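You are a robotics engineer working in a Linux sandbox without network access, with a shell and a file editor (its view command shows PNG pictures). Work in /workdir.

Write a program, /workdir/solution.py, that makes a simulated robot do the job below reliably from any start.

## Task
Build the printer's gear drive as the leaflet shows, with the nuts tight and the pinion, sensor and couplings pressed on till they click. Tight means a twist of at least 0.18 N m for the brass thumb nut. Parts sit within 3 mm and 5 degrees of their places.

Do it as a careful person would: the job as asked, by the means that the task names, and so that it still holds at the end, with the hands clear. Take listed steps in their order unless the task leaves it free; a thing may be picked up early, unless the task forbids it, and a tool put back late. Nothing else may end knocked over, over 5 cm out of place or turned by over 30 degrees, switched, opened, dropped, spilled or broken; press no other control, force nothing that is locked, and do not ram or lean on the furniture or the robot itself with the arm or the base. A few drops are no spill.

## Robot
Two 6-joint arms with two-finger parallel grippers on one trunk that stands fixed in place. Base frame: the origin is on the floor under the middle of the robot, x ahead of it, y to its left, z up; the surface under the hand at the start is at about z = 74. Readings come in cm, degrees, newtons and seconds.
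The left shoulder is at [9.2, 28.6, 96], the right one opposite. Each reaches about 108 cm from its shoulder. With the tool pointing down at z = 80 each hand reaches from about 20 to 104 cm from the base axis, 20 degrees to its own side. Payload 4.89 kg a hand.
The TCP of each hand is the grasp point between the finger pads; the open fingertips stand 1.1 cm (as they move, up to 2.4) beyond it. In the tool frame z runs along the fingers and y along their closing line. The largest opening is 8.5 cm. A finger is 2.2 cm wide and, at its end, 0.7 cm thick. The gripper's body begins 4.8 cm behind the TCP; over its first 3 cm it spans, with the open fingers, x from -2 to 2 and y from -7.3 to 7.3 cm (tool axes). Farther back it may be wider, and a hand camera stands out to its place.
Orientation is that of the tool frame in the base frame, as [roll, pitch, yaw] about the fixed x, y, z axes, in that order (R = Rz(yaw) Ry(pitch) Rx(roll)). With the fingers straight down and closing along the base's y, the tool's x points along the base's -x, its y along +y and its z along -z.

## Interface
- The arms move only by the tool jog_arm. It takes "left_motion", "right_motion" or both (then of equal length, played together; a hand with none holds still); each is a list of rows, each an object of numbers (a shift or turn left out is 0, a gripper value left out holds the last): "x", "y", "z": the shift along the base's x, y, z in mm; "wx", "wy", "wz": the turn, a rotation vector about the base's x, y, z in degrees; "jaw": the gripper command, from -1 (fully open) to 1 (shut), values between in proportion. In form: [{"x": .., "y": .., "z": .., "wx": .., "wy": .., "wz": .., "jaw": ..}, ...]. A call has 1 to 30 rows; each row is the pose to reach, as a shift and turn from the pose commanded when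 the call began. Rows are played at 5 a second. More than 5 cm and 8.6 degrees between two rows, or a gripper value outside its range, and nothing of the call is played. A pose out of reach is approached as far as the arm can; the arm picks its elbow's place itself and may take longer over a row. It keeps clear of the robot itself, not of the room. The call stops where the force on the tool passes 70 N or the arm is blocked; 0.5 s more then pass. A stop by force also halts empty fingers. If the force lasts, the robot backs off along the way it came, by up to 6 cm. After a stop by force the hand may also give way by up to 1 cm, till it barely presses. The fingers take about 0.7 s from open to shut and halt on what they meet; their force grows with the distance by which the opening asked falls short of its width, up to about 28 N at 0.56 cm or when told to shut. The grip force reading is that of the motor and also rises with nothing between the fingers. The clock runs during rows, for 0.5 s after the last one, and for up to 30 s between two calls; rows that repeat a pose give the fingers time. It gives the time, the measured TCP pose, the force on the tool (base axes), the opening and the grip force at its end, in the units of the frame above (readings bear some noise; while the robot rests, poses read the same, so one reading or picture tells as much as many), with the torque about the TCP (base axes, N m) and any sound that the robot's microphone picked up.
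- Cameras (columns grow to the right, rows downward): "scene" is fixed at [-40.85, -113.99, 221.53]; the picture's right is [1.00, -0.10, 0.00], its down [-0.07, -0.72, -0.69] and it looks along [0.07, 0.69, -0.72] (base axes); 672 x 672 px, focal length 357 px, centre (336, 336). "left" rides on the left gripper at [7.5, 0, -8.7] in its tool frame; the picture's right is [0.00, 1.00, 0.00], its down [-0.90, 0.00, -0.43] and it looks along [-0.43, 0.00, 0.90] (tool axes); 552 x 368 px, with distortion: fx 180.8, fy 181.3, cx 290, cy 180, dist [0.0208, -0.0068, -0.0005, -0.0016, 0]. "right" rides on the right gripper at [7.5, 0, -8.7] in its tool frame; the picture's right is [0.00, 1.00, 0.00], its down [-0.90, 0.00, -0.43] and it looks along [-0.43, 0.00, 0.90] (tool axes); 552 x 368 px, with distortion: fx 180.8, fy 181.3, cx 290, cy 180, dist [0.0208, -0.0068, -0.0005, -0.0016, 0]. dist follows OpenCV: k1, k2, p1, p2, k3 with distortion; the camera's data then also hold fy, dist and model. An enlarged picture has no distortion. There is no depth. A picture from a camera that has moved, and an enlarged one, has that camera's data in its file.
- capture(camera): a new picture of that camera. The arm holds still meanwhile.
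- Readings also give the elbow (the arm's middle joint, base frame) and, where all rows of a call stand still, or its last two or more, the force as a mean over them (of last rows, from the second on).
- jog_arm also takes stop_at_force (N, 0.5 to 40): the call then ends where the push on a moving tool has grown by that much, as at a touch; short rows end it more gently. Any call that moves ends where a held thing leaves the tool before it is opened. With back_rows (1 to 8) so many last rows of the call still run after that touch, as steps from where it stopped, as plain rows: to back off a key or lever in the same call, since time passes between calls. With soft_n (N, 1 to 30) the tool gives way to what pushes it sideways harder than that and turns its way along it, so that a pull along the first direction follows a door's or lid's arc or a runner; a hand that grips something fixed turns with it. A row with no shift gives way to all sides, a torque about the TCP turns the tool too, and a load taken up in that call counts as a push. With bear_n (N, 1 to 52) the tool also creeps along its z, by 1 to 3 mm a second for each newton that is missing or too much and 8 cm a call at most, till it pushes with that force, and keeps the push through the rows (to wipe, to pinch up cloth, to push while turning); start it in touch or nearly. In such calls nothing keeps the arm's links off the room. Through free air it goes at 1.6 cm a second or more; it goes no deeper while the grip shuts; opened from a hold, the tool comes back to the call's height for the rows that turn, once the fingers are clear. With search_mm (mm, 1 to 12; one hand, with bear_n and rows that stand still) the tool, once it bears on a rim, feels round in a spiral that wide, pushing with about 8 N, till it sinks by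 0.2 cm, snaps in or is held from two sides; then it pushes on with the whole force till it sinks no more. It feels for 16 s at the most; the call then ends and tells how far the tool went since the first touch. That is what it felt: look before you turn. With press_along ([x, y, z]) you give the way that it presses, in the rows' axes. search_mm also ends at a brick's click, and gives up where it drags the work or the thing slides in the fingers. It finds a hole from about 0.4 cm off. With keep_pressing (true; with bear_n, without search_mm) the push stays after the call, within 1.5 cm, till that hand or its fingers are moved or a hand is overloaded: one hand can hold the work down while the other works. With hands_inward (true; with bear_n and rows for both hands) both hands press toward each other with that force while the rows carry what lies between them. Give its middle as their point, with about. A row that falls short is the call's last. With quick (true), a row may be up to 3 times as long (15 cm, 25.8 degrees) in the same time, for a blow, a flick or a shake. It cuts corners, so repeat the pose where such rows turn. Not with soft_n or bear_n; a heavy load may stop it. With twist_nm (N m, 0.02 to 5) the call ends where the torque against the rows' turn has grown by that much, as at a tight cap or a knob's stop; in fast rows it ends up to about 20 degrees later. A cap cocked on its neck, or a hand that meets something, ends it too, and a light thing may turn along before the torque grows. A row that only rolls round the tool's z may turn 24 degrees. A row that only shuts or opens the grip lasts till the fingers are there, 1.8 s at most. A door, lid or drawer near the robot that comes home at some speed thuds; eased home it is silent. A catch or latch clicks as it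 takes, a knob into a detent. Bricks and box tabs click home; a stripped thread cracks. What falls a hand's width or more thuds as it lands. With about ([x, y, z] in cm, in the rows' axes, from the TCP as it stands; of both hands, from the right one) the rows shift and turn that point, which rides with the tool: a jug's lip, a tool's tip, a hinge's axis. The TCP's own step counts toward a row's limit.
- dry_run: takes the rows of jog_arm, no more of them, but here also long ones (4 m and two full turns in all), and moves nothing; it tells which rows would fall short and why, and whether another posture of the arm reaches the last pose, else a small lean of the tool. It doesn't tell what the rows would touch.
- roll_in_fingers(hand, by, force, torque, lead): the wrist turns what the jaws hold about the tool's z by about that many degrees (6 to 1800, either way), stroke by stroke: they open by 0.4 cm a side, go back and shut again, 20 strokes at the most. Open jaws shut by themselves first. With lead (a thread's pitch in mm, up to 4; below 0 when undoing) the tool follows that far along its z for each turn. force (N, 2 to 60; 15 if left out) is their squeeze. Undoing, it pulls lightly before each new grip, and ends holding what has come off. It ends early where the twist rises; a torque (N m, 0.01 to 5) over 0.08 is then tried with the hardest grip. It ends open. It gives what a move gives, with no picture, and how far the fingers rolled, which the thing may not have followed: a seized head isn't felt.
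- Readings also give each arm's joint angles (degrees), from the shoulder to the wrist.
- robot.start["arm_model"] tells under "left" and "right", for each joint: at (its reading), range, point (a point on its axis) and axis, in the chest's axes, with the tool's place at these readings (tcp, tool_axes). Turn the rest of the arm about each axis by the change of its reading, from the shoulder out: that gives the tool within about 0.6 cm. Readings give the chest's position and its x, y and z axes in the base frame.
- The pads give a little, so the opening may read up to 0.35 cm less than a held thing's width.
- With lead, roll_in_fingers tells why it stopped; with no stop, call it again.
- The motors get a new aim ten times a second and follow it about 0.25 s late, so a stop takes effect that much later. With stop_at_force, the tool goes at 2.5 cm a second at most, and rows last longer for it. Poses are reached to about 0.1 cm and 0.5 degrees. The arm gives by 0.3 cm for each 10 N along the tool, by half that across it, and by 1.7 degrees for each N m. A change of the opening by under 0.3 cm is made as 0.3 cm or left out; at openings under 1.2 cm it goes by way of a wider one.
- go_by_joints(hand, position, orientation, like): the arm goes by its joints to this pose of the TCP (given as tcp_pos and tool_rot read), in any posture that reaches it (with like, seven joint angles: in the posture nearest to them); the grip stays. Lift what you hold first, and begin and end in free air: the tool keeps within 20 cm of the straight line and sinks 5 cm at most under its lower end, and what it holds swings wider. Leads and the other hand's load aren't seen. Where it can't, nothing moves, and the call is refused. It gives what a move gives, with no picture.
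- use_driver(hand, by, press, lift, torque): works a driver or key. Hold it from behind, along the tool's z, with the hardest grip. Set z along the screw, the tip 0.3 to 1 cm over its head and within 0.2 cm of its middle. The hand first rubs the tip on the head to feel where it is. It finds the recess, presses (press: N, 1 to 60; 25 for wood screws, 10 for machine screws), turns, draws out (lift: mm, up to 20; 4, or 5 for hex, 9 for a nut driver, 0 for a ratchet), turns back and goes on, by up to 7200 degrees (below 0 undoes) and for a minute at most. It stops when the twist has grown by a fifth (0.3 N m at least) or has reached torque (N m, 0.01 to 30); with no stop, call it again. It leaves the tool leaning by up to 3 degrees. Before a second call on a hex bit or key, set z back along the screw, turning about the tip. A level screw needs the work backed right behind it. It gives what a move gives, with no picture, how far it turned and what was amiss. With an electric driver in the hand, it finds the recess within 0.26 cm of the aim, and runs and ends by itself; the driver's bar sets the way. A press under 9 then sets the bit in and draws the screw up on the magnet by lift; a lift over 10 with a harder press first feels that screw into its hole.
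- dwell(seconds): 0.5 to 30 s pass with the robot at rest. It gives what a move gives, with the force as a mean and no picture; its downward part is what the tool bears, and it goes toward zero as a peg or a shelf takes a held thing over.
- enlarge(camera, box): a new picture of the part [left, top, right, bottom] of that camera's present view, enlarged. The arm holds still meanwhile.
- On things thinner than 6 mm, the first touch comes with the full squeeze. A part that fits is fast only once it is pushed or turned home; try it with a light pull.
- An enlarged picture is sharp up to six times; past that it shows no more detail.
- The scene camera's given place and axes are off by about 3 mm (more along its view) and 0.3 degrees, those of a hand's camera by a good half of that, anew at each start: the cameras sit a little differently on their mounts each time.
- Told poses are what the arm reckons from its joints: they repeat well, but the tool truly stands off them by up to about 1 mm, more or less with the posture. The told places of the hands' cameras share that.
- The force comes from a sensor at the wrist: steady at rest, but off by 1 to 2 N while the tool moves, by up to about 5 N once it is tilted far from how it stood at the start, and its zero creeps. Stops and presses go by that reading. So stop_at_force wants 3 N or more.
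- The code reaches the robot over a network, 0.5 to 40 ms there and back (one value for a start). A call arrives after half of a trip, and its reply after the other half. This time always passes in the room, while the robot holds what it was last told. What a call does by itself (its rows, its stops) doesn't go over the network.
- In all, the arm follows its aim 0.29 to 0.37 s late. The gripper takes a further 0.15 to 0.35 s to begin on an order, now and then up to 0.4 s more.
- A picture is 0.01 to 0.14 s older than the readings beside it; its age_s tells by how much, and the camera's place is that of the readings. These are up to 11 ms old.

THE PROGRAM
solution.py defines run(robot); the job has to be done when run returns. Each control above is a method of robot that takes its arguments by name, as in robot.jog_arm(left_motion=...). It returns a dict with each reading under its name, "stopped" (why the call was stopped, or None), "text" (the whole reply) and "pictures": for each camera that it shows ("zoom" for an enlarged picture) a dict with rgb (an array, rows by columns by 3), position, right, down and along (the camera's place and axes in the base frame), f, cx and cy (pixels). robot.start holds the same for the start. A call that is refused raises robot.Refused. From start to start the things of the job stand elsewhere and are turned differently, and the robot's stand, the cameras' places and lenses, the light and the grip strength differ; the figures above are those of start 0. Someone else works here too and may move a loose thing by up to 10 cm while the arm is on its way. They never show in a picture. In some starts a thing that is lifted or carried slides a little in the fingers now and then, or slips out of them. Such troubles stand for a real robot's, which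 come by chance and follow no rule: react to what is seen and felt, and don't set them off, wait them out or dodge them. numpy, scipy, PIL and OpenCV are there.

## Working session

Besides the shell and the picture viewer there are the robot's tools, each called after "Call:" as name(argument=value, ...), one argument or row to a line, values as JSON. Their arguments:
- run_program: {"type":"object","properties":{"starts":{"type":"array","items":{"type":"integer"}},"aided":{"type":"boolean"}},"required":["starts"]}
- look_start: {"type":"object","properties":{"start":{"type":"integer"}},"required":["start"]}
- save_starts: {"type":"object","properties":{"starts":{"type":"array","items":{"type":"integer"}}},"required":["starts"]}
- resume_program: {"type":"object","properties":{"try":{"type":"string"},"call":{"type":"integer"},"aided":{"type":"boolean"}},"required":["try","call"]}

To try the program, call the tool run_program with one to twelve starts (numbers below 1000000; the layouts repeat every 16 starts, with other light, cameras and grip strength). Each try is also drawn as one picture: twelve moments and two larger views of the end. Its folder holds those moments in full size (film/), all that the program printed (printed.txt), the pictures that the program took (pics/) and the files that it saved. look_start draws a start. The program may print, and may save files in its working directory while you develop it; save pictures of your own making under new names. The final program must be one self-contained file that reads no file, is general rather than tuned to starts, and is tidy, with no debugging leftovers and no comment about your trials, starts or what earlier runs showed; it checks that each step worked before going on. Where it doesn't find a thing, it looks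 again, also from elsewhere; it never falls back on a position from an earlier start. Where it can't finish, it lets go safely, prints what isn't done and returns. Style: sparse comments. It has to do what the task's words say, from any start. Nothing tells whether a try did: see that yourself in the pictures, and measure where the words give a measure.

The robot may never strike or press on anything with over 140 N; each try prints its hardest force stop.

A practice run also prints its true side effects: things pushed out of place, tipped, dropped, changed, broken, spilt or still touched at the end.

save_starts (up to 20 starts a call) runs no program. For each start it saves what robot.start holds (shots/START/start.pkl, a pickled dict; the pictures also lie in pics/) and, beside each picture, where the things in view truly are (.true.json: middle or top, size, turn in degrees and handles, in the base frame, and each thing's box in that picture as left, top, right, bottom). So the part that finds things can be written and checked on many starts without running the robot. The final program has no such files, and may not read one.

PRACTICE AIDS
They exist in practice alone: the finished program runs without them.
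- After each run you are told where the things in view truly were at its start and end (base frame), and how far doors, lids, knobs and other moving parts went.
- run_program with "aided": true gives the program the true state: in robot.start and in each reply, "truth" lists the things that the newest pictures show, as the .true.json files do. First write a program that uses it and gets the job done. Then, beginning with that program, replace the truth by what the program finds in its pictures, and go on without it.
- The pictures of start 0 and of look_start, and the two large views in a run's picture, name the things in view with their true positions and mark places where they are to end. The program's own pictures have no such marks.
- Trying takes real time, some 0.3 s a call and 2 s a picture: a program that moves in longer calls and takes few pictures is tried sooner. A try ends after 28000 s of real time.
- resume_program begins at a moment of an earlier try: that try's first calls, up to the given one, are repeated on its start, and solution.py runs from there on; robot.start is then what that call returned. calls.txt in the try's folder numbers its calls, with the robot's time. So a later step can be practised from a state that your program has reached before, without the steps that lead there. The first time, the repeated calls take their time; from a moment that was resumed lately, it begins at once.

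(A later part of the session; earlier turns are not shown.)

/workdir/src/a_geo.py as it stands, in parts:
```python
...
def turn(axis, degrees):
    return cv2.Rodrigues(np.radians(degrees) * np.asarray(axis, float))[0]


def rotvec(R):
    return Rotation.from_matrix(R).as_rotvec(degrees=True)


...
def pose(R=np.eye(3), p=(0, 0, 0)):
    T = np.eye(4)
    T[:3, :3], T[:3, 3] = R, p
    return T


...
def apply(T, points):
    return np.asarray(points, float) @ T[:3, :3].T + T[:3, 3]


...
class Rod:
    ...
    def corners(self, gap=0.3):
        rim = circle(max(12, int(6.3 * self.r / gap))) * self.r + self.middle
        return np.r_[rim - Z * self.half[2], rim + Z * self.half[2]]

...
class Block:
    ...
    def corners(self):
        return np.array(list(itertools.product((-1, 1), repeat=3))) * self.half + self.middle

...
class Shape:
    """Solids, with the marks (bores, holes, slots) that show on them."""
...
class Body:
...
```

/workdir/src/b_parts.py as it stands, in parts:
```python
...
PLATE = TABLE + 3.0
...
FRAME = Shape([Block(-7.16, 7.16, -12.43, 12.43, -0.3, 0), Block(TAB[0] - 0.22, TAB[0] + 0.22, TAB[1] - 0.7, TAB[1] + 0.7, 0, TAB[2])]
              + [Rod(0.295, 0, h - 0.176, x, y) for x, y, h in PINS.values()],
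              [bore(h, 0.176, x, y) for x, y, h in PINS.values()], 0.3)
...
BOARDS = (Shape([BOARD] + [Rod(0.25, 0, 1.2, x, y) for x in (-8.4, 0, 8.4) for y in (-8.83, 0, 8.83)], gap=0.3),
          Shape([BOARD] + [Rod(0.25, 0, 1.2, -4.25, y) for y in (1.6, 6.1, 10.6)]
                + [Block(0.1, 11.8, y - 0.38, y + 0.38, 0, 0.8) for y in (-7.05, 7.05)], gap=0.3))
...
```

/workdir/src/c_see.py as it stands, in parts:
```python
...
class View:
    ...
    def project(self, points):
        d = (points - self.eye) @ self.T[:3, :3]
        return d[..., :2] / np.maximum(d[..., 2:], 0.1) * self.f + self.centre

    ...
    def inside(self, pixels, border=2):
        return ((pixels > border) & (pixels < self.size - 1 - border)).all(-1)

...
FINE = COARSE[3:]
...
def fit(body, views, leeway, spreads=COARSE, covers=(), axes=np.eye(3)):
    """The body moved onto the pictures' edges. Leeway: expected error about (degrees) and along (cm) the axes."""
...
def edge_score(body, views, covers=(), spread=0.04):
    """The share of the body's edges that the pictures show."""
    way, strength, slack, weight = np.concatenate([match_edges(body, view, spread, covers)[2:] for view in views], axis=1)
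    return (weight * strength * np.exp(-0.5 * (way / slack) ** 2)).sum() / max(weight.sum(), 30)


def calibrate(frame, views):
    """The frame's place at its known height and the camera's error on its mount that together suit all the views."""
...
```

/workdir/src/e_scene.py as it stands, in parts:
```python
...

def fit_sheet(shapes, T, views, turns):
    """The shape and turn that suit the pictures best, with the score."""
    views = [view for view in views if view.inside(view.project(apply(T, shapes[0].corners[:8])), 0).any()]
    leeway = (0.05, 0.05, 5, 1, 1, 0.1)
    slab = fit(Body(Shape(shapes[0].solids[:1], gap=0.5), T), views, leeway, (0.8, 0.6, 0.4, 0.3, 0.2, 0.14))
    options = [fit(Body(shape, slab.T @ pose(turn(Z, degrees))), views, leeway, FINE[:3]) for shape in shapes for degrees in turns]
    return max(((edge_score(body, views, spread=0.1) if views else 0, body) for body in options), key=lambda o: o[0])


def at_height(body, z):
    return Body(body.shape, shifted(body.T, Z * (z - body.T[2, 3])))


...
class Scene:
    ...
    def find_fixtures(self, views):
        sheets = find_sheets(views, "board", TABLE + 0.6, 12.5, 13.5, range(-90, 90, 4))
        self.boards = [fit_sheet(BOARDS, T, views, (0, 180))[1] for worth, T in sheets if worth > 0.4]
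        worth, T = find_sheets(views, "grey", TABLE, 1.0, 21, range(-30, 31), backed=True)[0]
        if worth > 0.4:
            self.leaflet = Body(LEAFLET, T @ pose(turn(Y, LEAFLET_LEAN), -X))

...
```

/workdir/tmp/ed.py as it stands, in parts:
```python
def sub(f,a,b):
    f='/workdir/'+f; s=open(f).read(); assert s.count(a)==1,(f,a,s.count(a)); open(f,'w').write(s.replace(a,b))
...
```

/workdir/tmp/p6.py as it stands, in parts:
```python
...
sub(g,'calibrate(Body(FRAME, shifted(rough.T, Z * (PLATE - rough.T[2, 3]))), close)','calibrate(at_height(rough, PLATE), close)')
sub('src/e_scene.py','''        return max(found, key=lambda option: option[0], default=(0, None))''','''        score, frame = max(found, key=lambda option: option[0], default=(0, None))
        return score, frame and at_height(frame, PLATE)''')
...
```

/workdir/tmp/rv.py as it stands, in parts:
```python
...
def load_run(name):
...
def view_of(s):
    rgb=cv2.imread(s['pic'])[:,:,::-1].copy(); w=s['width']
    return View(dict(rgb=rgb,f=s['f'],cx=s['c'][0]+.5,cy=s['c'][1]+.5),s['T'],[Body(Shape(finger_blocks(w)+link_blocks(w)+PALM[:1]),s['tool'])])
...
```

```bash
cd /workdir; cat src/g_build.py
```

```text
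ATTEMPTS = 10
OPEN, NUT_WIDTH = 8.5, 2.6
Overview = namedtuple("Overview", "hand T view frame")


class Retry(Exception):
    """This go at a part failed, and the part has to be looked for anew."""


class Stuck(Exception):
    """The job can't go on."""


def backed(T, by):
    return T @ pose(p=-Z * by)


def tips_at(points, width, leans=(0,)):
    """Tool poses of every turn with the fingertips at one of these points."""
    turns = [pose(turn(axis, lean)) @ SPINS @ pose(DOWN) for lean in leans for axis in circle(8 if lean else 1)]
    return np.concatenate([pose(p=point) @ backed(np.concatenate(turns), tip_reach(width)) for point in points])


class Builder:
    def __init__(self, robot):
        self.robot, self.scene = robot, Scene()
        self.left, self.right = self.hands = Hand(robot, "left"), Hand(robot, "right")
        self.hand, self.overview = None, None
        self.load, self.rel, self.held_width = None, None, 0.0
        self.last_seen = {}

    # Moving

    def obstacles(self, but=None):
        return Obstacles(self.scene.bodies(but) if self.scene.frame else [])

    def park(self, hand):
        home = pose(DOWN, (48, hand.sign * 52, 105))
        for _ in range(3):
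            if hand.move(*route(hand, home, hand.width, self.obstacles())):
                return
            hand.move(shifted(hand.T, (-6, 0, 3)))
        raise Stuck(f"the {hand.side} arm can't get out of the way")

    def use(self, hand):
        if self.hand not in (hand, None):
            self.park(self.hand)
        self.hand = hand

    def travel(self, goal, width=None):
        load = apply(self.rel, self.load.skin) if self.load else None
        size = self.held_width if self.load else max(self.hand.width, width or 0)
        clear = self.hand.move(*route(self.hand, goal, size, self.obstacles(), load), width=width, step=2.5 if self.load else 4)
        self.check_load()
        if not clear:
            raise Retry("the arm was stopped on its way")

    def approach(self, poses, width, part=None, hands=None):
        """Brings a hand to just short of whichever of these poses it takes best, and tells that pose."""
        obstacles, options = self.obstacles(part), []
        for hand in hands or self.hands:
            costs = hand.strain(poses, 3) + (tilt(poses) / 10) ** 2 + turned(poses, hand.T) / 100 + (hand is not self.hand)
            options.append((hand, *cheapest(costs, lambda i: obstacles.crowding(hand, poses[i], width, wanted=0.8))))
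        hand, i, _ = min(options, key=lambda option: option[2])
        if i is None:
            raise Retry("the place can't be reached")
        self.use(hand)
        self.travel(backed(poses[i], 3.5), width and width + JAW_GAP)
        return poses[i]

    def check_load(self):
        if self.load and self.hand.width < self.held_width - 0.45:
            self.last_seen[self.load], self.load = self.hand.T[:3, 3] * [1, 1, 0] + Z * (TABLE + 1), None
            raise Retry("it slipped out of the fingers")

    # Looking

    def inspect(self, point, span, distance, hand=None, width=OPEN, **wishes):
        """A picture of the point from above, by the given hand or by the one that gets there best."""
        obstacles = self.obstacles()
        options = [(one, *viewpoint(one, point, distance, obstacles, **wishes)) for one in ([hand] if hand else self.hands)]
        hand, T, _ = min(options, key=lambda option: option[2] + 0.6 * (option[0] is not self.hand))
        if T is None:
            raise Retry("the place can't be looked at")
        self.use(hand)
        self.travel(T, width)
        return hand.look(point, span)

    def survey(self, hand, height):
        self.use(hand)
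        views = []
        for x, y in ((62, 45), (90, 45), (90, 15), (62, 15)):
            self.travel(pose(DOWN, (min(84, x + 5), y * hand.sign, height)), OPEN)
            views.append(hand.look(np.array([x, y * hand.sign, TABLE]), height - 69))
            self.scene.classify(views[-1])
        return views

    def locate_frame(self, view):
        scene = self.scene
        if scene.track_frame(view) > FRAME_SEEN:
            return
        view = self.inspect(scene.frame.T[:3, 3], 36, 34, self.hand, yaws=range(-30, 31, 15))
        if scene.track_frame(view) < FRAME_SEEN:
            scene.classify(view)
            score, frame = scene.find_frame([view])
            if score > FRAME_SEEN:
                scene.move_frame(frame)
                scene.track_frame(view)

    def oversee(self):
        """A picture of the whole frame, which is kept to show later what has fallen on it."""
        view = self.inspect(self.scene.frame.T[:3, 3] + Z, 25, 25, self.hand, yaws=range(-45, 46, 15))
        hand, T = self.hand, self.hand.T
        self.locate_frame(view)
        return Overview(hand, T, view, self.scene.frame.T)

    def review(self):
        """Looks for what has come to lie on and round the frame since the last step."""
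        then = self.overview
        self.use(then.hand)
        self.travel(then.T, OPEN)
        view = then.hand.look(then.frame[:3, 3] + Z, 25)
        self.locate_frame(view)
        view.compare(then.view, then.frame @ inv(self.scene.frame.T))
        self.scene.scan(view)

    def calibrate(self, hand, views, first):
        """Measures the hand's height on the plate and its camera's place on the frame, and corrects its earlier views."""
        scene = self.scene
        close = [self.inspect(scene.frame.T[:3, 3], 22, 24, hand, yaws=(yaw - 15, yaw, yaw + 15)) for yaw in (-75, 0, 75)]
        score, rough = fit_sheet([FRAME], scene.frame.T, close[1:2], (0,))
        if score < 0.5:
            raise Retry("the frame isn't where it was seen")
        spots = [(x, y, 1.2) for x, y in ((-5.8, 5), (-5.8, -6), (5.8, 5), (5.8, -7), (-4, 11), (4, -0.8))]
        T = self.approach(tips_at(apply(scene.frame.T, spots), 0), 0, hands=[hand])
        hand.move(T, step=1.5)
        hand.move(shifted(T, -Z * 2.2), step=0.15, stop_at_force=3)
        offset = Z * (PLATE + tip_reach(0) - hand.T[2, 3])
        hand.move(shifted(T, Z * 5), step=2)
        if abs(offset[2]) > 0.5:
            raise Retry("the plate wasn't felt")
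        for view in close:
            view.T = shifted(view.T, offset)
        seen, twist = calibrate(at_height(rough, PLATE), close)
        if first:
            scene.frame = seen
        gap = scene.frame.T[:3, 3] - seen.T[:3, 3]
        offset += gap * (np.linalg.norm(gap) < 0.4)
        hand.offset, hand.mount, hand.T = hand.offset + offset, hand.mount @ twist, shifted(hand.T, offset)
        for view in views:
            view.T = shifted(view.T @ twist, offset)

    def prepare(self):
        scene = self.scene
        self.park(self.left)
        for height in (102, 110, 106):
            try:
                right, left = self.survey(self.right, height), self.survey(self.left, height)
                score, frame = max(scene.find_frame(left), scene.find_frame(right), key=lambda found: found[0])
                if score < 0.45:
                    raise Retry("the frame wasn't found")
                scene.frame = frame
                scene.find_fixtures(right + left)
                self.calibrate(self.left, left, True)
                self.calibrate(self.right, right, False)
                scene.find_fixtures(right + left)
                for view in left + right:
                    scene.scan(view)
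                self.overview = self.oversee()
                return
            except Retry as why:
                print(f"Looking round: {why}")
        raise Stuck("the frame couldn't be made out")

    def find(self, kind, attempt):
        """A loose part of this kind. While one is missing, the table is searched, beginning where one was last."""
        last = self.last_seen.get(kind, self.scene.frame.T[:3, 3])
        grid = [self.scene.frame.T[:3, 3] + [x, y, -2] for x in (-24, -6, 12) for y in (-48, -16, 16, 48)]
        for spot in [last] + sorted(grid, key=lambda spot: np.linalg.norm(spot - last)):
            if self.scene.missing(kind) <= 0:
                break
            try:
                self.scene.scan(self.inspect(spot, 26, 30, yaws=range(60, 121, 15) if attempt % 3 == 2 else range(-30, 31, 15)))
            except Retry:
                continue
        known = [part for part in self.scene.loose if part.kind is kind]
        if not known:
            raise Retry("it wasn't found")
        return max(known, key=lambda part: min(part.score, 0.7) + 0.1 * part.axis[2] + 0.5 * (part.middle[2] > PLATE)
                   + 0.2 * attempt * np.random.random())

    # Handling a part

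    def seat(self, kind, place):
        return self.scene.frame.T @ pose(p=(*PLACES[place][:2], SEAT_HEIGHTS.get(kind.name, 0)))

    def pick(self, kind, place, attempt, done):
        """Finds a part and takes it; tells where it is to be put."""
        def plan_for(part, staying=False):
            obstacles = self.obstacles(part)
            goals = [seat_goal(kind, self.seat(kind, place)), table_goal("stand", part, obstacles, 4 + 3 * done.count("stand"))]
            if part.axis[2] < 0.8:
                goals.append(table_goal("lay", part, obstacles, 7.7 + 4 * done.count("lay")))
            return plan_grasp(self.hands, self.hand, part, goals, obstacles, staying, 0.3 * attempt)

        def examined(part, views):
            self.last_seen[kind] = part.middle
            part = self.scene.examine(part, views)
            if not part:
                raise Retry("it isn't where it was seen")
            plan = plan_for(part, len(views) > 1)
            if not plan:
                raise Retry("it can't be gripped as it lies")
            return part, plan

        part = self.find(kind, attempt)
        plan, span = plan_for(part), max(12, 2.3 * kind.radius)
        wishes = {"hand": plan.hand, "like": plan.T} if plan and attempt < 2 else {}
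        above = self.inspect(part.middle, span, max(20, span), width=5, **wishes)
        part, plan = examined(part, [above])
        for _ in range(3):
            self.use(plan.hand)
            self.travel(backed(plan.T, 4.5), plan.width + JAW_GAP)
            part, plan = examined(part, [above, plan.hand.look(part.middle, span - 2)])
            if plan.hand is self.hand and turned(plan.T, self.hand.T) < 25:
                break
        else:
            self.use(plan.hand)
            self.travel(backed(plan.T, 4.5), plan.width + JAW_GAP)
        self.take(part, plan)
        return plan.goal

    def take(self, part, plan):
        hand, kind = plan.hand, part.kind
        hand.move(backed(plan.T, 4.5), backed(plan.T, 2.8), width=plan.width + JAW_GAP)
        if hand.move(plan.T, step=0.5, stop_at_force=6):
            hand.grip(0)
        if abs(hand.width - plan.width) > 0.35:
            hand.grip(plan.width + JAW_GAP)
            hand.move(backed(plan.T, 4.5), step=1.5)
            raise Retry("the grip missed")
        self.scene.loose = [other for other in self.scene.loose if other is not part and (other.kind is not kind or kind.count > 1)]
        self.load, self.rel, self.held_width = kind, plan.rel, hand.width
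        obstacles, load = self.obstacles(), apply(plan.rel, kind.skin)
        ways = [way for way in [Z, -hand.T[:3, 2], part.axis, -part.axis, *unit(Z + circle(8))] if way[2] > 0.3]
        rooms = [obstacles.clearance(hand, np.array([shifted(hand.T, way * d) for d in np.arange(0.6, 4.1, 0.5)]), plan.width, load)
                 for way in ways]
        way = ways[np.argmax([np.minimum(room, 0.1).sum() - 0.02 * i for i, room in enumerate(rooms)])]
        hand.move(hand.within_reach(shifted(hand.T, 4 * way)), step=1.0)
        self.check_load()

    def put_pose(self, goal, staying=False):
        return put_pose(self.hand, self.load, self.rel, self.held_width, goal, self.obstacles(), 7, staying)[0]

    def see_load(self):
        """Measures how the part lies in the fingers; tells the picture."""
        hand, kind = self.hand, self.load
        held = Body(kind, hand.T @ self.rel)
        view = hand.look(held.middle - Z, max(12, 2.3 * kind.radius))
        self.check_load()
        held = polish(held, [view], (), (2, 8, 2, 0.12, 0.05, 0.25), hand.T[:3, :3])
        if held.score > 0.35:
            self.rel = inv(hand.T) @ held.T
        view.covers.append(Body(kind.coloured, hand.T @ self.rel))
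        return view

    def release(self):
        hand, part = self.hand, Part(Body(self.load, self.hand.T @ self.rel), 0.6)
        self.load, self.last_seen[part.kind] = None, part.middle
        self.scene.loose.append(part)
        hand.grip(self.held_width + JAW_GAP)
        hand.move(backed(hand.T, 1.5), backed(hand.T, 4.5), step=1.5)
        return part

    def set_down(self, goal):
        T = self.put_pose(goal)
        if T is None:
            raise Retry("there's no way to set it down")
        self.travel(shifted(T, Z * 2.5))
        self.see_load()
        better = self.put_pose(goal, True)
        T = T if better is None else better
        self.hand.move(shifted(T, Z * 2.5), shifted(T, Z * 0.6), step=2)
        self.hand.move(shifted(T, -Z * 0.15), step=0.15, stop_at_force=3)
        self.check_load()
        self.release()

    def put_aside(self):
        """Leaves the hand empty and in free air."""
        if self.load:
            self.hand.move(shifted(self.hand.T, Z * 3), step=1.5)
            part = Body(self.load, self.hand.T @ self.rel)
            for name in ("stand", "lay"):
                try:
                    return self.load and self.set_down(table_goal(name, part, self.obstacles()))
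                except Retry:
                    continue
        if self.load:
            self.release()

    # Fitting a part

    def lower_on(self, kind, place):
        """Brings the held part over its pin and feels it on."""
        def seat_pose(staying):
            T = self.put_pose(seat_goal(kind, self.seat(kind, place)), staying)
            if T is None:
                raise Retry("it can't be brought to its place as it is held")
            return T

        hand, rise = self.hand, PLACES[place][2] - SEAT_HEIGHTS.get(kind.name, 0)
        hand.clicked = False
        self.travel(shifted(seat_pose(False), Z * (rise + 1.0)))
        for _ in range(3):
            if self.scene.track_frame(self.see_load()) < 0.8 * FRAME_SEEN:
                raise Retry("the frame isn't where it was seen")
            T = seat_pose(True)
            hand.move(shifted(T, Z * (rise + 1.0)), shifted(T, Z * (rise + 0.25)), step=1.0)
            self.check_load()
            hand.jog([hand.T] * 3, bear_n=6, search_mm=4, press_along=[0, 0, -1])
            self.check_load()
            left = hand.T[2, 3] - T[2, 3]
            if -0.5 < left < (rise - 0.12 if kind.name in PRESSED else 0.85 if kind.name == "nut" else 0.3):
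                return
            hand.move(shifted(hand.T, Z * (rise + 1.0 - left)), step=1.0)
        raise Retry("it didn't go on")

    def push_home(self, part, place):
        """Presses on the part's top with the shut fingertips."""
        top = self.seat(part.kind, place)[:3, 3] + Z * part.kind.height
        T = self.approach(tips_at([top + Z], 0, (0, 6, 12, 18)), 0, part)
        self.hand.clicked = False
        self.hand.move(T, step=1.5)
        self.hand.press((8, 18, 26, 34, 40))
        self.hand.move(backed(T, 3.5), step=1.5)
        if not self.hand.clicked:
            raise Retry("it didn't click")

    def tighten(self, nut, place):
        def over_stud(z):
            return np.r_[self.seat(nut.kind, place)[:2, 3], z]

        T = self.approach(tips_at([over_stud(nut.T[2, 3] + 0.45)], NUT_WIDTH), NUT_WIDTH, nut)
        hand, lowest, tight = self.hand, PLATE + COVER_TOP + 0.4 + tip_reach(NUT_WIDTH), False
        for _ in range(8):
            self.scene.track_frame(hand.look(nut.middle, 16), [nut])
            T = pose(T[:3, :3], over_stud(np.clip(hand.T[2, 3], lowest, max(lowest, T[2, 3]))))
            hand.move(T, width=NUT_WIDTH + JAW_GAP, step=1.0)
            reply = hand.note(self.robot.roll_in_fingers(hand=hand.side, by=1800, force=20, torque=0.27, lead=1.0))
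            if tight := "torque asked" in (reply["stopped"] or ""):
                break
        hand.move(shifted(hand.T, Z * 4.5), width=NUT_WIDTH + JAW_GAP, step=1.5)
        if not tight:
            raise Stuck("a nut doesn't come tight")

    def verify(self, part, place, felt):
        """Enters the part as fitted, if it was felt to take hold or is seen in its place."""
        scene, seated = self.scene, Part(Body(part.kind, self.seat(part.kind, place)))
        scene.loose.remove(part)
        scene.mounted.append(seated)
        overview = self.oversee()
        if not (felt or scene.shows(seated, overview.view) > 0.3):
            scene.mounted.pop()
            raise Retry("it isn't seen in its place")
        self.overview = overview
        if sum(other.kind is part.kind for other in scene.mounted) == part.kind.count:
            scene.loose = [other for other in scene.loose if other.kind is not part.kind]

    def fit_part(self, kind, place, attempt):
        done = []
        while (goal := self.pick(kind, place, attempt, done)).name != "seat":
            self.set_down(goal)
            done.append(goal.name)
            if len(done) > 4:
                raise Retry("it can't be turned the right way up")
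        self.lower_on(kind, place)
        if kind.name in PRESSED:
            self.hand.press((14, 19, 25))
        part = self.release()
        if kind.name == "nut":
            self.tighten(part, place)
        elif kind.name in PRESSED and not self.hand.clicked:
            self.push_home(part, place)
        self.verify(part, place, kind.name in PRESSED + ("nut",))

    def mount(self, kind, place):
        before = len(self.scene.mounted)
        for attempt in range(ATTEMPTS):
            try:
                if attempt:
                    self.review()
                self.fit_part(kind, place, attempt)
            except Retry as why:
                print(f"{kind.name} for {place}: {why}")
                self.put_aside()
            if len(self.scene.mounted) > before:
                return
        raise Stuck(f"the {kind.name} couldn't be fitted")


def run(robot):
    builder, steps = Builder(robot), list(STEPS)
    try:
        builder.prepare()
        while steps:
            builder.mount(KINDS[steps[0][0]], steps[0][1])
            steps.pop(0)
    except (Stuck, Retry, robot.Refused) as why:
        print(f"Stopped: {why}. Not done:", ", ".join(f"{name} ({place})" for name, place in steps))
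        builder.put_aside()
    if builder.hand:
        builder.park(builder.hand)
```

```bash
cd /workdir; cat tmp/debug.py; cat tmp/x3.py; cat tmp/rv.py; cat tmp/lg.sh; cat tmp/ed.py; cat tmp/t20.py; cat tmp/t8.py; nproc; free -g
```

```text
import os, pickle, time, traceback
_log = open("log.txt", "w", buffering=1); _dump = open("states.pkl", "wb"); _T0 = time.time(); _B = []; _N = [0, 0.0]; LIMIT = [5400]
def say(*a): print(f"[{_N[0]} {_N[1]:.0f}s {time.time() - _T0:.0f}r]", *a, file=_log)
def _f(v, n=2): return np.round(np.asarray(v, float), n).tolist()
def _desc(p): return f"{p.shape.name} {_f(p.middle)} tilt {angle(p.axis, Z):.0f} sc {getattr(p, 'score', 0):.2f}"
class _Robot:
    def __init__(self, r): self.r, self.start, self.Refused = r, r.start, r.Refused
    def __getattr__(self, name):
        def call(**k):
            if time.time() - _T0 > LIMIT[0]: raise RuntimeError('time limit')
            rep = getattr(self.r, name)(**k); _N[0] += 1; _N[1] = rep.get("time_s", _N[1])
            side = "left" if "left_motion" in k or k.get("hand") == "left" else "right"
            extra = [l for l in rep["text"].split("\n") if not l.startswith(("left_", "right_", "chest", "time_s")) and "joints allow" not in l]
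            opts = {a: b for a, b in k.items() if not a.endswith("_motion") and a != "press_along"}
            if name != "enlarge" and (extra or opts):
                say("    ", name, side, opts, _f(rep[side + "_tcp_pos"]), "F", _f(rep[side + "_force"], 1), "Tz", rep[side + "_torque"][2], "w", rep[side + "_width"], " | ".join(extra).replace("the commanded pose", "tcp")[:400])
            return rep
        return call
def _wrap(owner, name, after=None, before=None):
    old = getattr(owner, name) if isinstance(owner, type) else owner[name]
    def new(*a, **k):
        if before: before(*a, **k)
        t = time.process_time()
        try: out = old(*a, **k)
        except (Retry, Stuck) as e:
            if not getattr(e, "said", 0): say("!!", name, e); e.said = 1
            raise
        if after: after(out, time.process_time() - t, *a, **k)
        return out
    setattr(owner, name, new) if isinstance(owner, type) else owner.__setitem__(name, new)
def _state(view, dt, hand, point, span):
    b = _B[0]; sc = b.scene; P = lambda ps: [(p.kind.name, p.T, p.score) for p in ps]
    pickle.dump(dict(n=_N[0], side=hand.side, tool=hand.T, width=hand.width, T=view.T, f=view.f, c=view.centre, point=point, span=span, frame=sc.frame and sc.frame.T, loose=P(sc.loose), mounted=P(sc.mounted),
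                     boards=[(BOARDS.index(x.shape), x.T) for x in sc.boards], leaflet=sc.leaflet and sc.leaflet.T, load=b.load and b.load.name, rel=b.rel), _dump); _dump.flush()
_wrap(Hand, "look", _state)
_wrap(Builder, "__init__", lambda o, dt, b, r: _B.append(b))
_wrap(Builder, "prepare", lambda o, dt, b: say("prepared", _f(b.scene.frame.T[:3, 3]), [_f(h.offset) for h in b.hands], "missing", [(k.name, b.scene.missing(k)) for k in KINDS.values() if b.scene.missing(k)], f"cpu {dt:.0f}"))
_wrap(Builder, "mount", None, lambda b, k, p: say("==", k.name, p))
_wrap(Scene, "examine", lambda o, dt, s, p, v: say("  examine", len(v), _desc(o) if o else "GONE " + _desc(p), f"cpu {dt:.1f}"))
_wrap(globals(), "plan_grasp", lambda o, dt, *a: say("  plan", o and (o.hand.side, o.goal.name, f"cost {o.cost:.2f} w {o.width} tilt {tilt(o.T):.0f} lean {tilt(inv(o.rel)):.0f} tip {_f(apply(inv(o.rel), Z * tip_reach(o.width)))}"), f"cpu {dt:.1f}"))
_rel = [None]
_wrap(Builder, "see_load", lambda o, dt, b: say("  load", f"w {b.held_width}", _f(apply(b.rel, b.load.middle) - apply(_rel[0], b.load.middle)), _f(rotvec(b.rel[:3, :3] @ _rel[0][:3, :3].T), 1)), lambda b: _rel.__setitem__(0, b.rel))
_wrap(Scene, "track_frame", lambda o, dt, s, *a: say("  frame", _f(s.frame.T[:2, 3]), _f(rotvec(s.frame.T[:3, :3])[2]), f"sc {o:.2f}"))
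_wrap(Scene, "find_frame", lambda o, dt, s, *a: say("  find_frame", _f(o[0]), o[1] and _f(o[1].T[:3, 3])))
_wrap(Builder, "release", lambda o, dt, b: say("  released", _f(apply(inv(b.scene.frame.T), o.T[:3, 3])), f"tilt {angle(o.axis, Z):.0f}"))
def _shown(o, dt, b, part, place, felt):
    n = len(b.scene.mounted); v = b.overview.view; nxt = [Part(Body(KINDS[k], b.seat(KINDS[k], p))) for k, p in STEPS[n:n + 1]]
    say("  verified", part.kind.name, _f(b.scene.shows(b.scene.mounted[-1], v)), "absent", [(q.kind.name, _f(b.scene.shows(q, v))) for q in nxt]); v.blurs.clear()
_wrap(Builder, "verify", _shown)
_wrap(Builder, "review", lambda o, dt, b: say("  review", [_desc(p) for p in b.scene.loose if np.linalg.norm(p.middle - b.scene.frame.T[:3, 3]) < 17], f"cpu {dt:.1f}"))
_wrap(Builder, "find", lambda o, dt, b, k, a: a and say("  found", _desc(o), "missing", b.scene.missing(k)))
for _n in ("pick", "lower_on", "push_home", "tighten", "set_down", "travel", "inspect", "approach", "calibrate", "fit_part"): _wrap(Builder, _n)
_run = run
def run(robot):
    try: _run(_Robot(robot))
    except Exception: say(traceback.format_exc()); print(traceback.format_exc()[-600:])
    import resource; say("end cpu", round(time.process_time()), "MB", resource.getrusage(0).ru_maxrss // 1024)

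ATTEMPTS = 5
LIMIT[0] = 5400
_mount = Builder.mount
def _skip(b, k, p):
    try: _mount(b, k, p)
    except Stuck as e: print("SKIP", e); say("SKIP", e)
Builder.mount = _skip
_START = int(os.getcwd().split("start")[-1]); _rs = np.random.RandomState(_START); _dropped = set(); _lower = Builder.lower_on
def _drop(b, kind, place):
    if _START in INJECT and (kind.name, place) not in _dropped and kind.name not in SPARE:
        _dropped.add((kind.name, place)); h = b.hand
        T = b.put_pose(seat_goal(kind, b.seat(kind, place)))
        if T is not None:
            way = (h.T - T)[:3, 3] * [1, 1, 0]; far = np.linalg.norm(way); way /= far
            T = shifted(T, Z * (5.7 - SEAT_HEIGHTS.get(kind.name, 0)) + way * _rs.uniform(0, 6))
            b.travel(h.within_reach(shifted(T, way * 5))); w = b.held_width; b.load, k = None, b.load
            h.jog([shifted(T, way * d) for d in (4, 2, 0, -2)], w + 1.2); h.move(shifted(h.T, Z * 4)); h.grip(0)
            b.load = k; say("  INJECTED", _f(apply(inv(b.scene.frame.T), h.T[:3, 3]))); b.check_load()
    return _lower(b, kind, place)
Builder.lower_on = _drop
INJECT, SPARE = (31, 48), ()
"""Run viewer. python3 rv.py RUN n1 n2 ... -> m0.png (n = call number in log; nearest look at or before)"""
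from dev import *
import json
def load_run(name):
    d=glob.glob(f'/workdir/runs/{name}')[0]; out=[]
    with open(d+'/states.pkl','rb') as f:
        while True:
            try: out.append(pickle.load(f))
            except EOFError: break
    pics=sorted(glob.glob(d+'/pics/*_zoom.png'),key=lambda p:int(os.path.basename(p).split('_')[0]))
    for s,p in zip(out,pics): s['pic']=p
    if len(pics)!=len(out): print('count differs',len(pics),len(out))
    return out
def view_of(s):
    rgb=cv2.imread(s['pic'])[:,:,::-1].copy(); w=s['width']
    return View(dict(rgb=rgb,f=s['f'],cx=s['c'][0]+.5,cy=s['c'][1]+.5),s['T'],[Body(Shape(finger_blocks(w)+link_blocks(w)+PALM[:1]),s['tool'])])
def scene_of(s):
    sc=Scene(); sc.frame=s['frame'] is not None and Body(FRAME,s['frame']); sc.boards=[Body(BOARDS[i],T) for i,T in s['boards']]
    sc.leaflet=Body(LEAFLET,s['leaflet']) if s['leaflet'] is not None else None
    sc.loose=[Part(Body(KINDS[n],T),c) for n,T,c in s['loose']]; sc.mounted=[Part(Body(KINDS[n],T),c) for n,T,c in s['mounted']]
    return sc
def at(states,n): return [s for s in states if s['n']<=n][-1]
if __name__=='__main__':
    st=load_run(sys.argv[1]); ims=[]; raw='-r' in sys.argv
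    for n in [int(a) for a in sys.argv[2:] if a!='-r']:
        s=at(st,n); v=view_of(s); sc=scene_of(s)
        bodies=([sc.frame] if sc.frame else [])+sc.loose+sc.mounted+([Body(KINDS[s['load']],s['tool']@s['rel'])] if s['load'] else [])
        im=draw(v,[] if raw else bodies,1); k=min(1,640/im.shape[1])
        ims.append(label(cv2.resize(im,None,fx=k,fy=k,interpolation=cv2.INTER_AREA),f"{s['n']} {s['side']} {s['load']}"))
    sheet(ims,min(len(ims),2 if len(ims)<5 else 3),'m0.png')
#!/bin/bash
# compact log
sed -e 's/the force on the tool changed by as much as was asked/FORCE/; s/; tcp now lies on the row.s line, as far along as the tool got//; s/; tcp is now the measured one//; s/it sank and bears again, or is held from two sides/SANK/; s/the \(left\|right\) tool went since the first touch:/went/; s/stopped in row [0-9]* (\(left\|right\) hand)://; s/ cpu [0-9.]*$//; s/ [0-9]*r\]/]/; s/  */ /g; s/jog_arm //; s/{.bear_n.: 6, .search_mm.: 4}/SEARCH/' /workdir/runs/$1/log.txt
def sub(f,a,b):
    f='/workdir/'+f; s=open(f).read(); assert s.count(a)==1,(f,a,s.count(a)); open(f,'w').write(s.replace(a,b))
def between(f,a,b,new):
    f='/workdir/'+f; s=open(f).read(); assert s.count(a)==1,(f,a,s.count(a)); i=s.index(a); j=s.index(b,i) if b else len(s); open(f,'w').write(s[:i]+new+s[j:])
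from rv import *
for r in sorted(glob.glob('/workdir/runs/015*')):
    st=load_run(os.path.basename(r)); out=[]
    for s in st[8:14]:
        if s['frame'] is None: continue
        v=view_of(s); sc,b=fit_sheet([FRAME],s['frame'],[v],(0,)); out.append(f"{sc:.2f}/{edge_score(fit(b,[v],(.05,.05,2,.3,.3,.2)),[v],spread=.1):.2f}")
    print(r[-7:],out)
from rv import *
st=load_run(sys.argv[1])
for ns in sys.argv[2:]:
    ss=[at(st,int(n)) for n in ns.split(',')]; vs=[view_of(s) for s in ss]; sc=scene_of(ss[-1])
    p=min(sc.loose,key=lambda p:np.linalg.norm(p.middle-ss[-1]['point'])); cov=sc.covers(vs[-1],p)
    a=polish(p,vs,cov); b=settle(a,vs,cov)
    print(ns,p.kind.name,a.middle,round(angle(a.axis,Z),1),round(a.score,2),'->',b.middle,round(angle(b.axis,Z),1),round(b.score,2))
2
               total        used        free      shared  buff/cache   available
Mem:               3           0           3           0           0           3
Swap:              0           0           0
```

```bash
cd /workdir; for s in 19 20 21 22 23 25 26 27 30; do echo "== $s"; cat runs/015_start$s/printed.txt | cut -c1-200 | head -30; done
```

```text
== 19
main for main: it slipped out of the fingers
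bridge for bridge: it slipped out of the fingers
== 20
pinion for pinion: it isn't where it was seen
== 21
sensor for tab: it isn't where it was seen
pinion for pinion: it isn't where it was seen
coupling for drum: it can't be brought to its place as it is held
== 22
pinion for pinion: it isn't where it was seen
reduction for reduction: the grip missed
reduction for reduction: the grip missed
reduction for reduction: the grip missed
reduction for reduction: it didn't go on
relay for relay: it slipped out of the fingers
relay for relay: the arm was stopped on its way
== 23
sensor for tab: the arm was stopped on its way
sensor for tab: the arm was stopped on its way
cover for studs: it isn't where it was seen
cover for studs: it isn't where it was seen
== 25
main for main: it isn't where it was seen
bridge for bridge: the grip missed
bridge for bridge: the grip missed
bridge for bridge: the grip missed
bridge for bridge: the grip missed
bridge for bridge: the grip missed
SKIP the bridge couldn't be fitted
== 26
== 27
== 30
pinion for pinion: it isn't where it was seen
pinion for pinion: it isn't where it was seen
bridge for bridge: it slipped out of the fingers
cover for studs: it slipped out of the fingers
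```

```bash
cd /workdir/tmp; cat dev.py; cat > t21.py <<'E'
from rv import *
def fit_sheet2(shapes, T, views, turns, dz):
    views = [view for view in views if view.inside(view.project(apply(T, shapes[0].corners[:8])), 0).any()]
    leeway = (0.05, 0.05, 5, 1, 1, dz)
    slab = fit(Body(Shape(shapes[0].solids[:1], gap=0.5), T), views, leeway, (0.8, 0.6, 0.4, 0.3, 0.2, 0.14))
    options = [fit(Body(shape, slab.T @ pose(turn(Z, degrees))), views, leeway, FINE[:3]) for shape in shapes for degrees in turns]
    return max(((edge_score(body, views, spread=0.1) if views else 0, body) for body in options), key=lambda o: o[0])
for r in sorted(glob.glob('/workdir/runs/015*')):
    st=load_run(os.path.basename(r)); print(r[-7:])
    for group in (st[8:11],st[11:14]):
        if group[0]['frame'] is None or len({s['side'] for s in group})>1 or group[0]['span']!=22: continue
        vs=[view_of(s) for s in group]; out=[]
        for dz in (0.1,0.6):
            sc,b=fit_sheet2([FRAME],group[0]['frame'],vs[1:2],(0,),dz); out.append(f"{sc:.2f} z{b.T[2,3]:.2f}")
        seen,err=calibrate(at_height(b,PLATE),vs)
        print('  ',group[0]['side'],out,np.round(err[:3,3],2),np.round(rotvec(err[:3,:3]),2),[round(edge_score(seen,[v]),2) for v in vs],np.round(seen.T[:2,3],2))
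E
python3 t21.py
```

```text
import sys,glob,pickle,os
import numpy as np, cv2
np.set_printoptions(precision=3,suppress=True,linewidth=170)
for f in sorted(glob.glob('/workdir/src/[a-y]_*.py')): exec(compile(open(f).read(),f,'exec'))
def camT(p):
    M=np.c_[p['right'],p['down'],p['along']]; u,_,v=np.linalg.svd(M); return pose(u@v,p['position'])
def V(p): return View(p,camT(p))
def draw(view,bodies,k=1,crop=None,col=(0,0,255),covers=()):
    im=cv2.resize(view.rgb[:,:,::-1],None,fx=k,fy=k,interpolation=cv2.INTER_CUBIC).copy()
    for b in bodies:
        P,_,t=b.edges(view.eye,list(covers)+view.covers)
        for q,tt in zip((view.project(P)+0.5)*k-0.5,t):
            if abs(q).max()<1e4: cv2.circle(im,(int(q[0]*16),int(q[1]*16)),14,(255,0,255) if tt else col,-1,cv2.LINE_AA,4)
    if crop:
        c=(view.project(bodies[0].middle)+.5)*k; h=crop*view.scale(bodies[0].middle)*k
        im=cv2.resize(cv2.getRectSubPix(im,(int(2*h),int(2*h)),(float(c[0]),float(c[1]))),(240,240),interpolation=cv2.INTER_AREA)
    return im[::-1,::-1].copy()
def sheet(ims,n,f):
    h=max(i.shape[0] for i in ims); w=max(i.shape[1] for i in ims)
    ims=[cv2.copyMakeBorder(i,0,h-i.shape[0],0,w-i.shape[1],0) for i in ims]
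    while len(ims)%n: ims.append(np.zeros_like(ims[0]))
    cv2.imwrite('/workdir/tmp/'+f,np.vstack([np.hstack(ims[i:i+n]) for i in range(0,len(ims),n)]))
def label(im,t):
    for i,l in enumerate(str(t).split('\n')): cv2.putText(im,l,(3,14+15*i),0,.45,(0,0,0),3); cv2.putText(im,l,(3,14+15*i),0,.45,(0,255,255),1)
    return im
start19
   left ['0.78 z76.88', '0.80 z76.81'] [-0.03  0.   -0.23] [-0.   -0.03 -0.02] [np.float64(0.77), np.float64(0.78), np.float64(0.81)] [81.9  -1.25]
   right ['0.80 z76.86', '0.81 z76.79'] [ 0.02 -0.03 -0.25] [0.   0.02 0.01] [np.float64(0.82), np.float64(0.79), np.float64(0.78)] [81.92 -1.3 ]
start20
   left ['0.80 z76.93', '0.79 z76.89'] [ 0.06 -0.05 -0.15] [-0.02 -0.03 -0.02] [np.float64(0.78), np.float64(0.78), np.float64(0.81)] [81.89  3.7 ]
   right ['0.74 z76.87', '0.80 z76.72'] [-0.08  0.18 -0.21] [-0.   -0.01  0.  ] [np.float64(0.82), np.float64(0.79), np.float64(0.79)] [81.9   3.71]
start21
   left ['0.79 z76.93', '0.79 z76.89'] [-0.04 -0.01 -0.13] [-0.03 -0.01 -0.01] [np.float64(0.77), np.float64(0.78), np.float64(0.79)] [81.86 -1.26]
   right ['0.79 z76.90', '0.80 z76.86'] [-0.06  0.08 -0.09] [-0.02  0.01  0.01] [np.float64(0.82), np.float64(0.79), np.float64(0.78)] [81.87 -1.27]
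start22
   left ['0.80 z76.96', '0.80 z76.95'] [0.02 0.16 0.06] [-0.06  0.   -0.  ] [np.float64(0.81), np.float64(0.79), np.float64(0.8)] [81.88  3.72]
   right ['0.75 z76.88', '0.76 z76.77'] [ 0.    0.12 -0.16] [-0.03  0.04  0.04] [np.float64(0.78), np.float64(0.73), np.float64(0.77)] [81.83  3.62]
start23
   left ['0.82 z77.03', '0.82 z77.04'] [0.13 0.12 0.14] [-0.03  0.04  0.02] [np.float64(0.81), np.float64(0.79), np.float64(0.8)] [81.89  3.71]
   right ['0.76 z76.88', '0.77 z76.81'] [ 0.01  0.1  -0.13] [-0.03  0.01  0.06] [np.float64(0.76), np.float64(0.73), np.float64(0.76)] [81.9   3.65]
start25
   left ['0.68 z76.88', '0.80 z76.69'] [ 0.09  0.06 -0.34] [-0.01  0.02 -0.03] [np.float64(0.78), np.float64(0.78), np.float64(0.81)] [81.85 -6.24]
   right ['0.78 z77.15', '0.81 z77.23'] [ 0.09 -0.05  0.23] [-0.01  0.01  0.  ] [np.float64(0.8), np.float64(0.78), np.float64(0.76)] [81.95 -6.27]
start26
   left ['0.56 z76.93', '0.76 z76.66'] [ 0.11  0.21 -0.28] [-0.03  0.02  0.01] [np.float64(0.78), np.float64(0.76), np.float64(0.81)] [86.88 -6.28]
   right ['0.80 z77.07', '0.80 z77.10'] [0.11 0.02 0.13] [-0.04  0.02 -0.02] [np.float64(0.79), np.float64(0.76), np.float64(0.8)] [86.87 -6.25]
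start27
   left ['0.77 z77.14', '0.81 z77.24'] [ 0.05 -0.1   0.21] [-0.03 -0.01  0.  ] [np.float64(0.79), np.float64(0.8), np.float64(0.79)] [81.87  8.7 ]
   right ['0.80 z76.97', '0.80 z76.97'] [-0.06  0.04 -0.01] [-0.05 -0.02 -0.01] [np.float64(0.82), np.float64(0.77), np.float64(0.79)] [81.83  8.8 ]
start30
   left ['0.78 z77.02', '0.78 z77.04'] [0.02 0.04 0.05] [-0.03  0.01  0.02] [np.float64(0.77), np.float64(0.77), np.float64(0.8)] [81.89 -6.28]
   right ['0.80 z76.86', '0.81 z76.81'] [ 0.11  0.01 -0.23] [-0.02  0.03  0.01] [np.float64(0.81), np.float64(0.8), np.float64(0.8)] [81.9  -6.29]
start31
   left ['0.78 z76.92', '0.79 z76.88'] [-0.08  0.08 -0.13] [-0.01 -0.   -0.  ] [np.float64(0.75), np.float64(0.77), np.float64(0.77)] [81.89 -1.28]
   right ['0.80 z77.13', '0.81 z77.17'] [ 0.05 -0.09  0.13] [ 0.01 -0.    0.  ] [np.float64(0.8), np.float64(0.79), np.float64(0.8)] [81.96 -1.3 ]
start45
   left ['0.39 z76.98', '0.82 z76.45'] [ 0.01  0.18 -0.55] [-0.02  0.03  0.03] [np.float64(0.77), np.float64(0.79), np.float64(0.81)] [81.83 -1.33]
start48
   left ['0.57 z76.89', '0.84 z76.59'] [ 0.14  0.1  -0.39] [-0.    0.01  0.04] [np.float64(0.8), np.float64(0.81), np.float64(0.81)] [81.96  8.8 ]
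   right ['0.80 z77.07', '0.80 z77.09'] [0.07 0.1  0.21] [-0.05  0.01  0.02] [np.float64(0.81), np.float64(0.79), np.float64(0.79)] [81.9   8.74]
```

```bash
cd /workdir/tmp; python3 - <<'E'
from ed import *
sub('src/e_scene.py','def fit_sheet(shapes, T, views, turns):','def fit_sheet(shapes, T, views, turns, rise=0.6):')
sub('src/e_scene.py','leeway = (0.05, 0.05, 5, 1, 1, 0.1)','leeway = (0.05, 0.05, 5, 1, 1, rise)')
sub('src/e_scene.py','fit_sheet(BOARDS, T, views, (0, 180))[1]','fit_sheet(BOARDS, T, views, (0, 180), 0.1)[1]')
E
./lg.sh 015_start25 | sed -n '/== bridge/,/== reduction/p' | cut -c1-220 | head -60
```

```text
[180 370s] == bridge bridge
[180 370s] plan ('left', 'seat', 'cost 1.94 w 1.2 tilt 2 lean 0 tip [0.0, 0.0, 1.9]')
[182 374s] examine 1 bridge [73.12, 37.06, 75.35] tilt 0 sc 0.80
[182 374s] plan ('left', 'seat', 'cost 1.87 w 1.2 tilt 0 lean 0 tip [0.0, 0.0, 1.9]')
[184 377s] examine 2 bridge [73.22, 37.04, 75.44] tilt 5 sc 0.65
[184 377s] plan ('left', 'seat', 'cost 2.07 w 1.2 tilt 5 lean 0 tip [0.0, 0.0, 1.9]')
[186 382s] left {'stop_at_force': 6} [72.96, 37.17, 78.79] F [0.7, -0.7, 1.2] Tz 0.0 w 2.2 FORCE
[188 385s] !! pick the grip missed
[190 388s] frame [81.85, -6.26] -0.1 sc 0.77
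[190 388s] review []
[190 388s] found bridge [73.22, 37.04, 75.44] tilt 5 sc 0.65 missing 0
[190 388s] plan ('left', 'seat', 'cost 2.09 w 1.2 tilt 5 lean 0 tip [0.0, 0.0, 1.9]')
[192 392s] examine 1 bridge [73.11, 37.03, 75.35] tilt 0 sc 0.83
[192 392s] plan ('left', 'seat', 'cost 1.91 w 1.2 tilt 0 lean 0 tip [0.0, 0.0, 1.9]')
[194 394s] examine 2 bridge [73.2, 37.02, 75.49] tilt 5 sc 0.68
[194 394s] plan ('left', 'seat', 'cost 2.12 w 1.2 tilt 5 lean 0 tip [0.0, 0.0, 1.9]')
[196 399s] left {'stop_at_force': 6} [72.97, 37.04, 78.78] F [-0.1, -0.2, 1.9] Tz -0.01 w 2.2 FORCE
[198 402s] !! pick the grip missed
[200 405s] frame [81.88, -6.25] -0.11 sc 0.77
[200 405s] review []
[200 405s] found bridge [73.2, 37.02, 75.49] tilt 5 sc 0.68 missing 0
[200 405s] plan ('left', 'seat', 'cost 2.05 w 1.2 tilt 5 lean 0 tip [0.0, 0.0, 1.9]')
[202 409s] examine 1 bridge [73.11, 37.02, 75.35] tilt 0 sc 0.83
[202 409s] plan ('left', 'seat', 'cost 1.97 w 1.2 tilt 0 lean 0 tip [0.0, 0.0, 1.9]')
[204 411s] examine 2 bridge [73.14, 37.01, 75.35] tilt 0 sc 0.59
[204 411s] plan ('left', 'seat', 'cost 2.30 w 1.2 tilt 7 lean 7 tip [0.04, 0.0, 2.17]')
[206 416s] left {'stop_at_force': 6} [72.9, 37.19, 78.82] F [-0.2, -0.4, 1.2] Tz -0.01 w 2.23 FORCE
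[208 418s] !! pick the grip missed
[210 422s] frame [81.86, -6.23] -0.13 sc 0.77
[210 422s] review []
[210 422s] found bridge [73.14, 37.01, 75.35] tilt 0 sc 0.59 missing 0
[210 422s] plan ('left', 'seat', 'cost 2.13 w 1.2 tilt 0 lean 0 tip [0.0, 0.0, 1.9]')
[212 426s] examine 1 bridge [73.1, 37.05, 75.35] tilt 0 sc 0.84
[212 426s] plan ('left', 'seat', 'cost 2.03 w 1.2 tilt 0 lean 0 tip [0.0, 0.0, 1.9]')
[214 429s] examine 2 bridge [73.19, 37.04, 75.52] tilt 5 sc 0.68
[214 429s] plan ('left', 'seat', 'cost 2.55 w 1.2 tilt 12 lean 7 tip [0.05, 0.0, 2.07]')
[216 434s] left {'stop_at_force': 6} [72.63, 37.03, 78.86] F [0.3, -0.2, 2.2] Tz -0.02 w 2.2 FORCE
[218 437s] !! pick the grip missed
[220 440s] frame [81.85, -6.23] -0.08 sc 0.77
[220 440s] review []
[220 440s] found bridge [73.19, 37.04, 75.52] tilt 5 sc 0.68 missing 0
[220 440s] plan ('left', 'seat', 'cost 2.11 w 1.2 tilt 12 lean 7 tip [0.04, 0.0, 2.17]')
[222 444s] examine 1 bridge [73.14, 37.02, 75.35] tilt 0 sc 0.83
[222 444s] plan ('left', 'seat', 'cost 2.08 w 1.2 tilt 0 lean 0 tip [0.0, 0.0, 1.9]')
[224 447s] examine 2 bridge [73.22, 37.07, 75.56] tilt 5 sc 0.67
[224 447s] plan ('left', 'seat', 'cost 2.20 w 1.2 tilt 5 lean 0 tip [0.0, 0.0, 1.9]')
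[226 452s] left {'stop_at_force': 6} [72.85, 36.99, 78.78] F [0.3, -0.2, 1.3] Tz 0.01 w 2.2 FORCE
[228 455s] !! pick the grip missed
[228 455s] !! mount the bridge couldn't be fitted
[228 455s] SKIP the bridge couldn't be fitted
[228 455s] == reduction reduction
```

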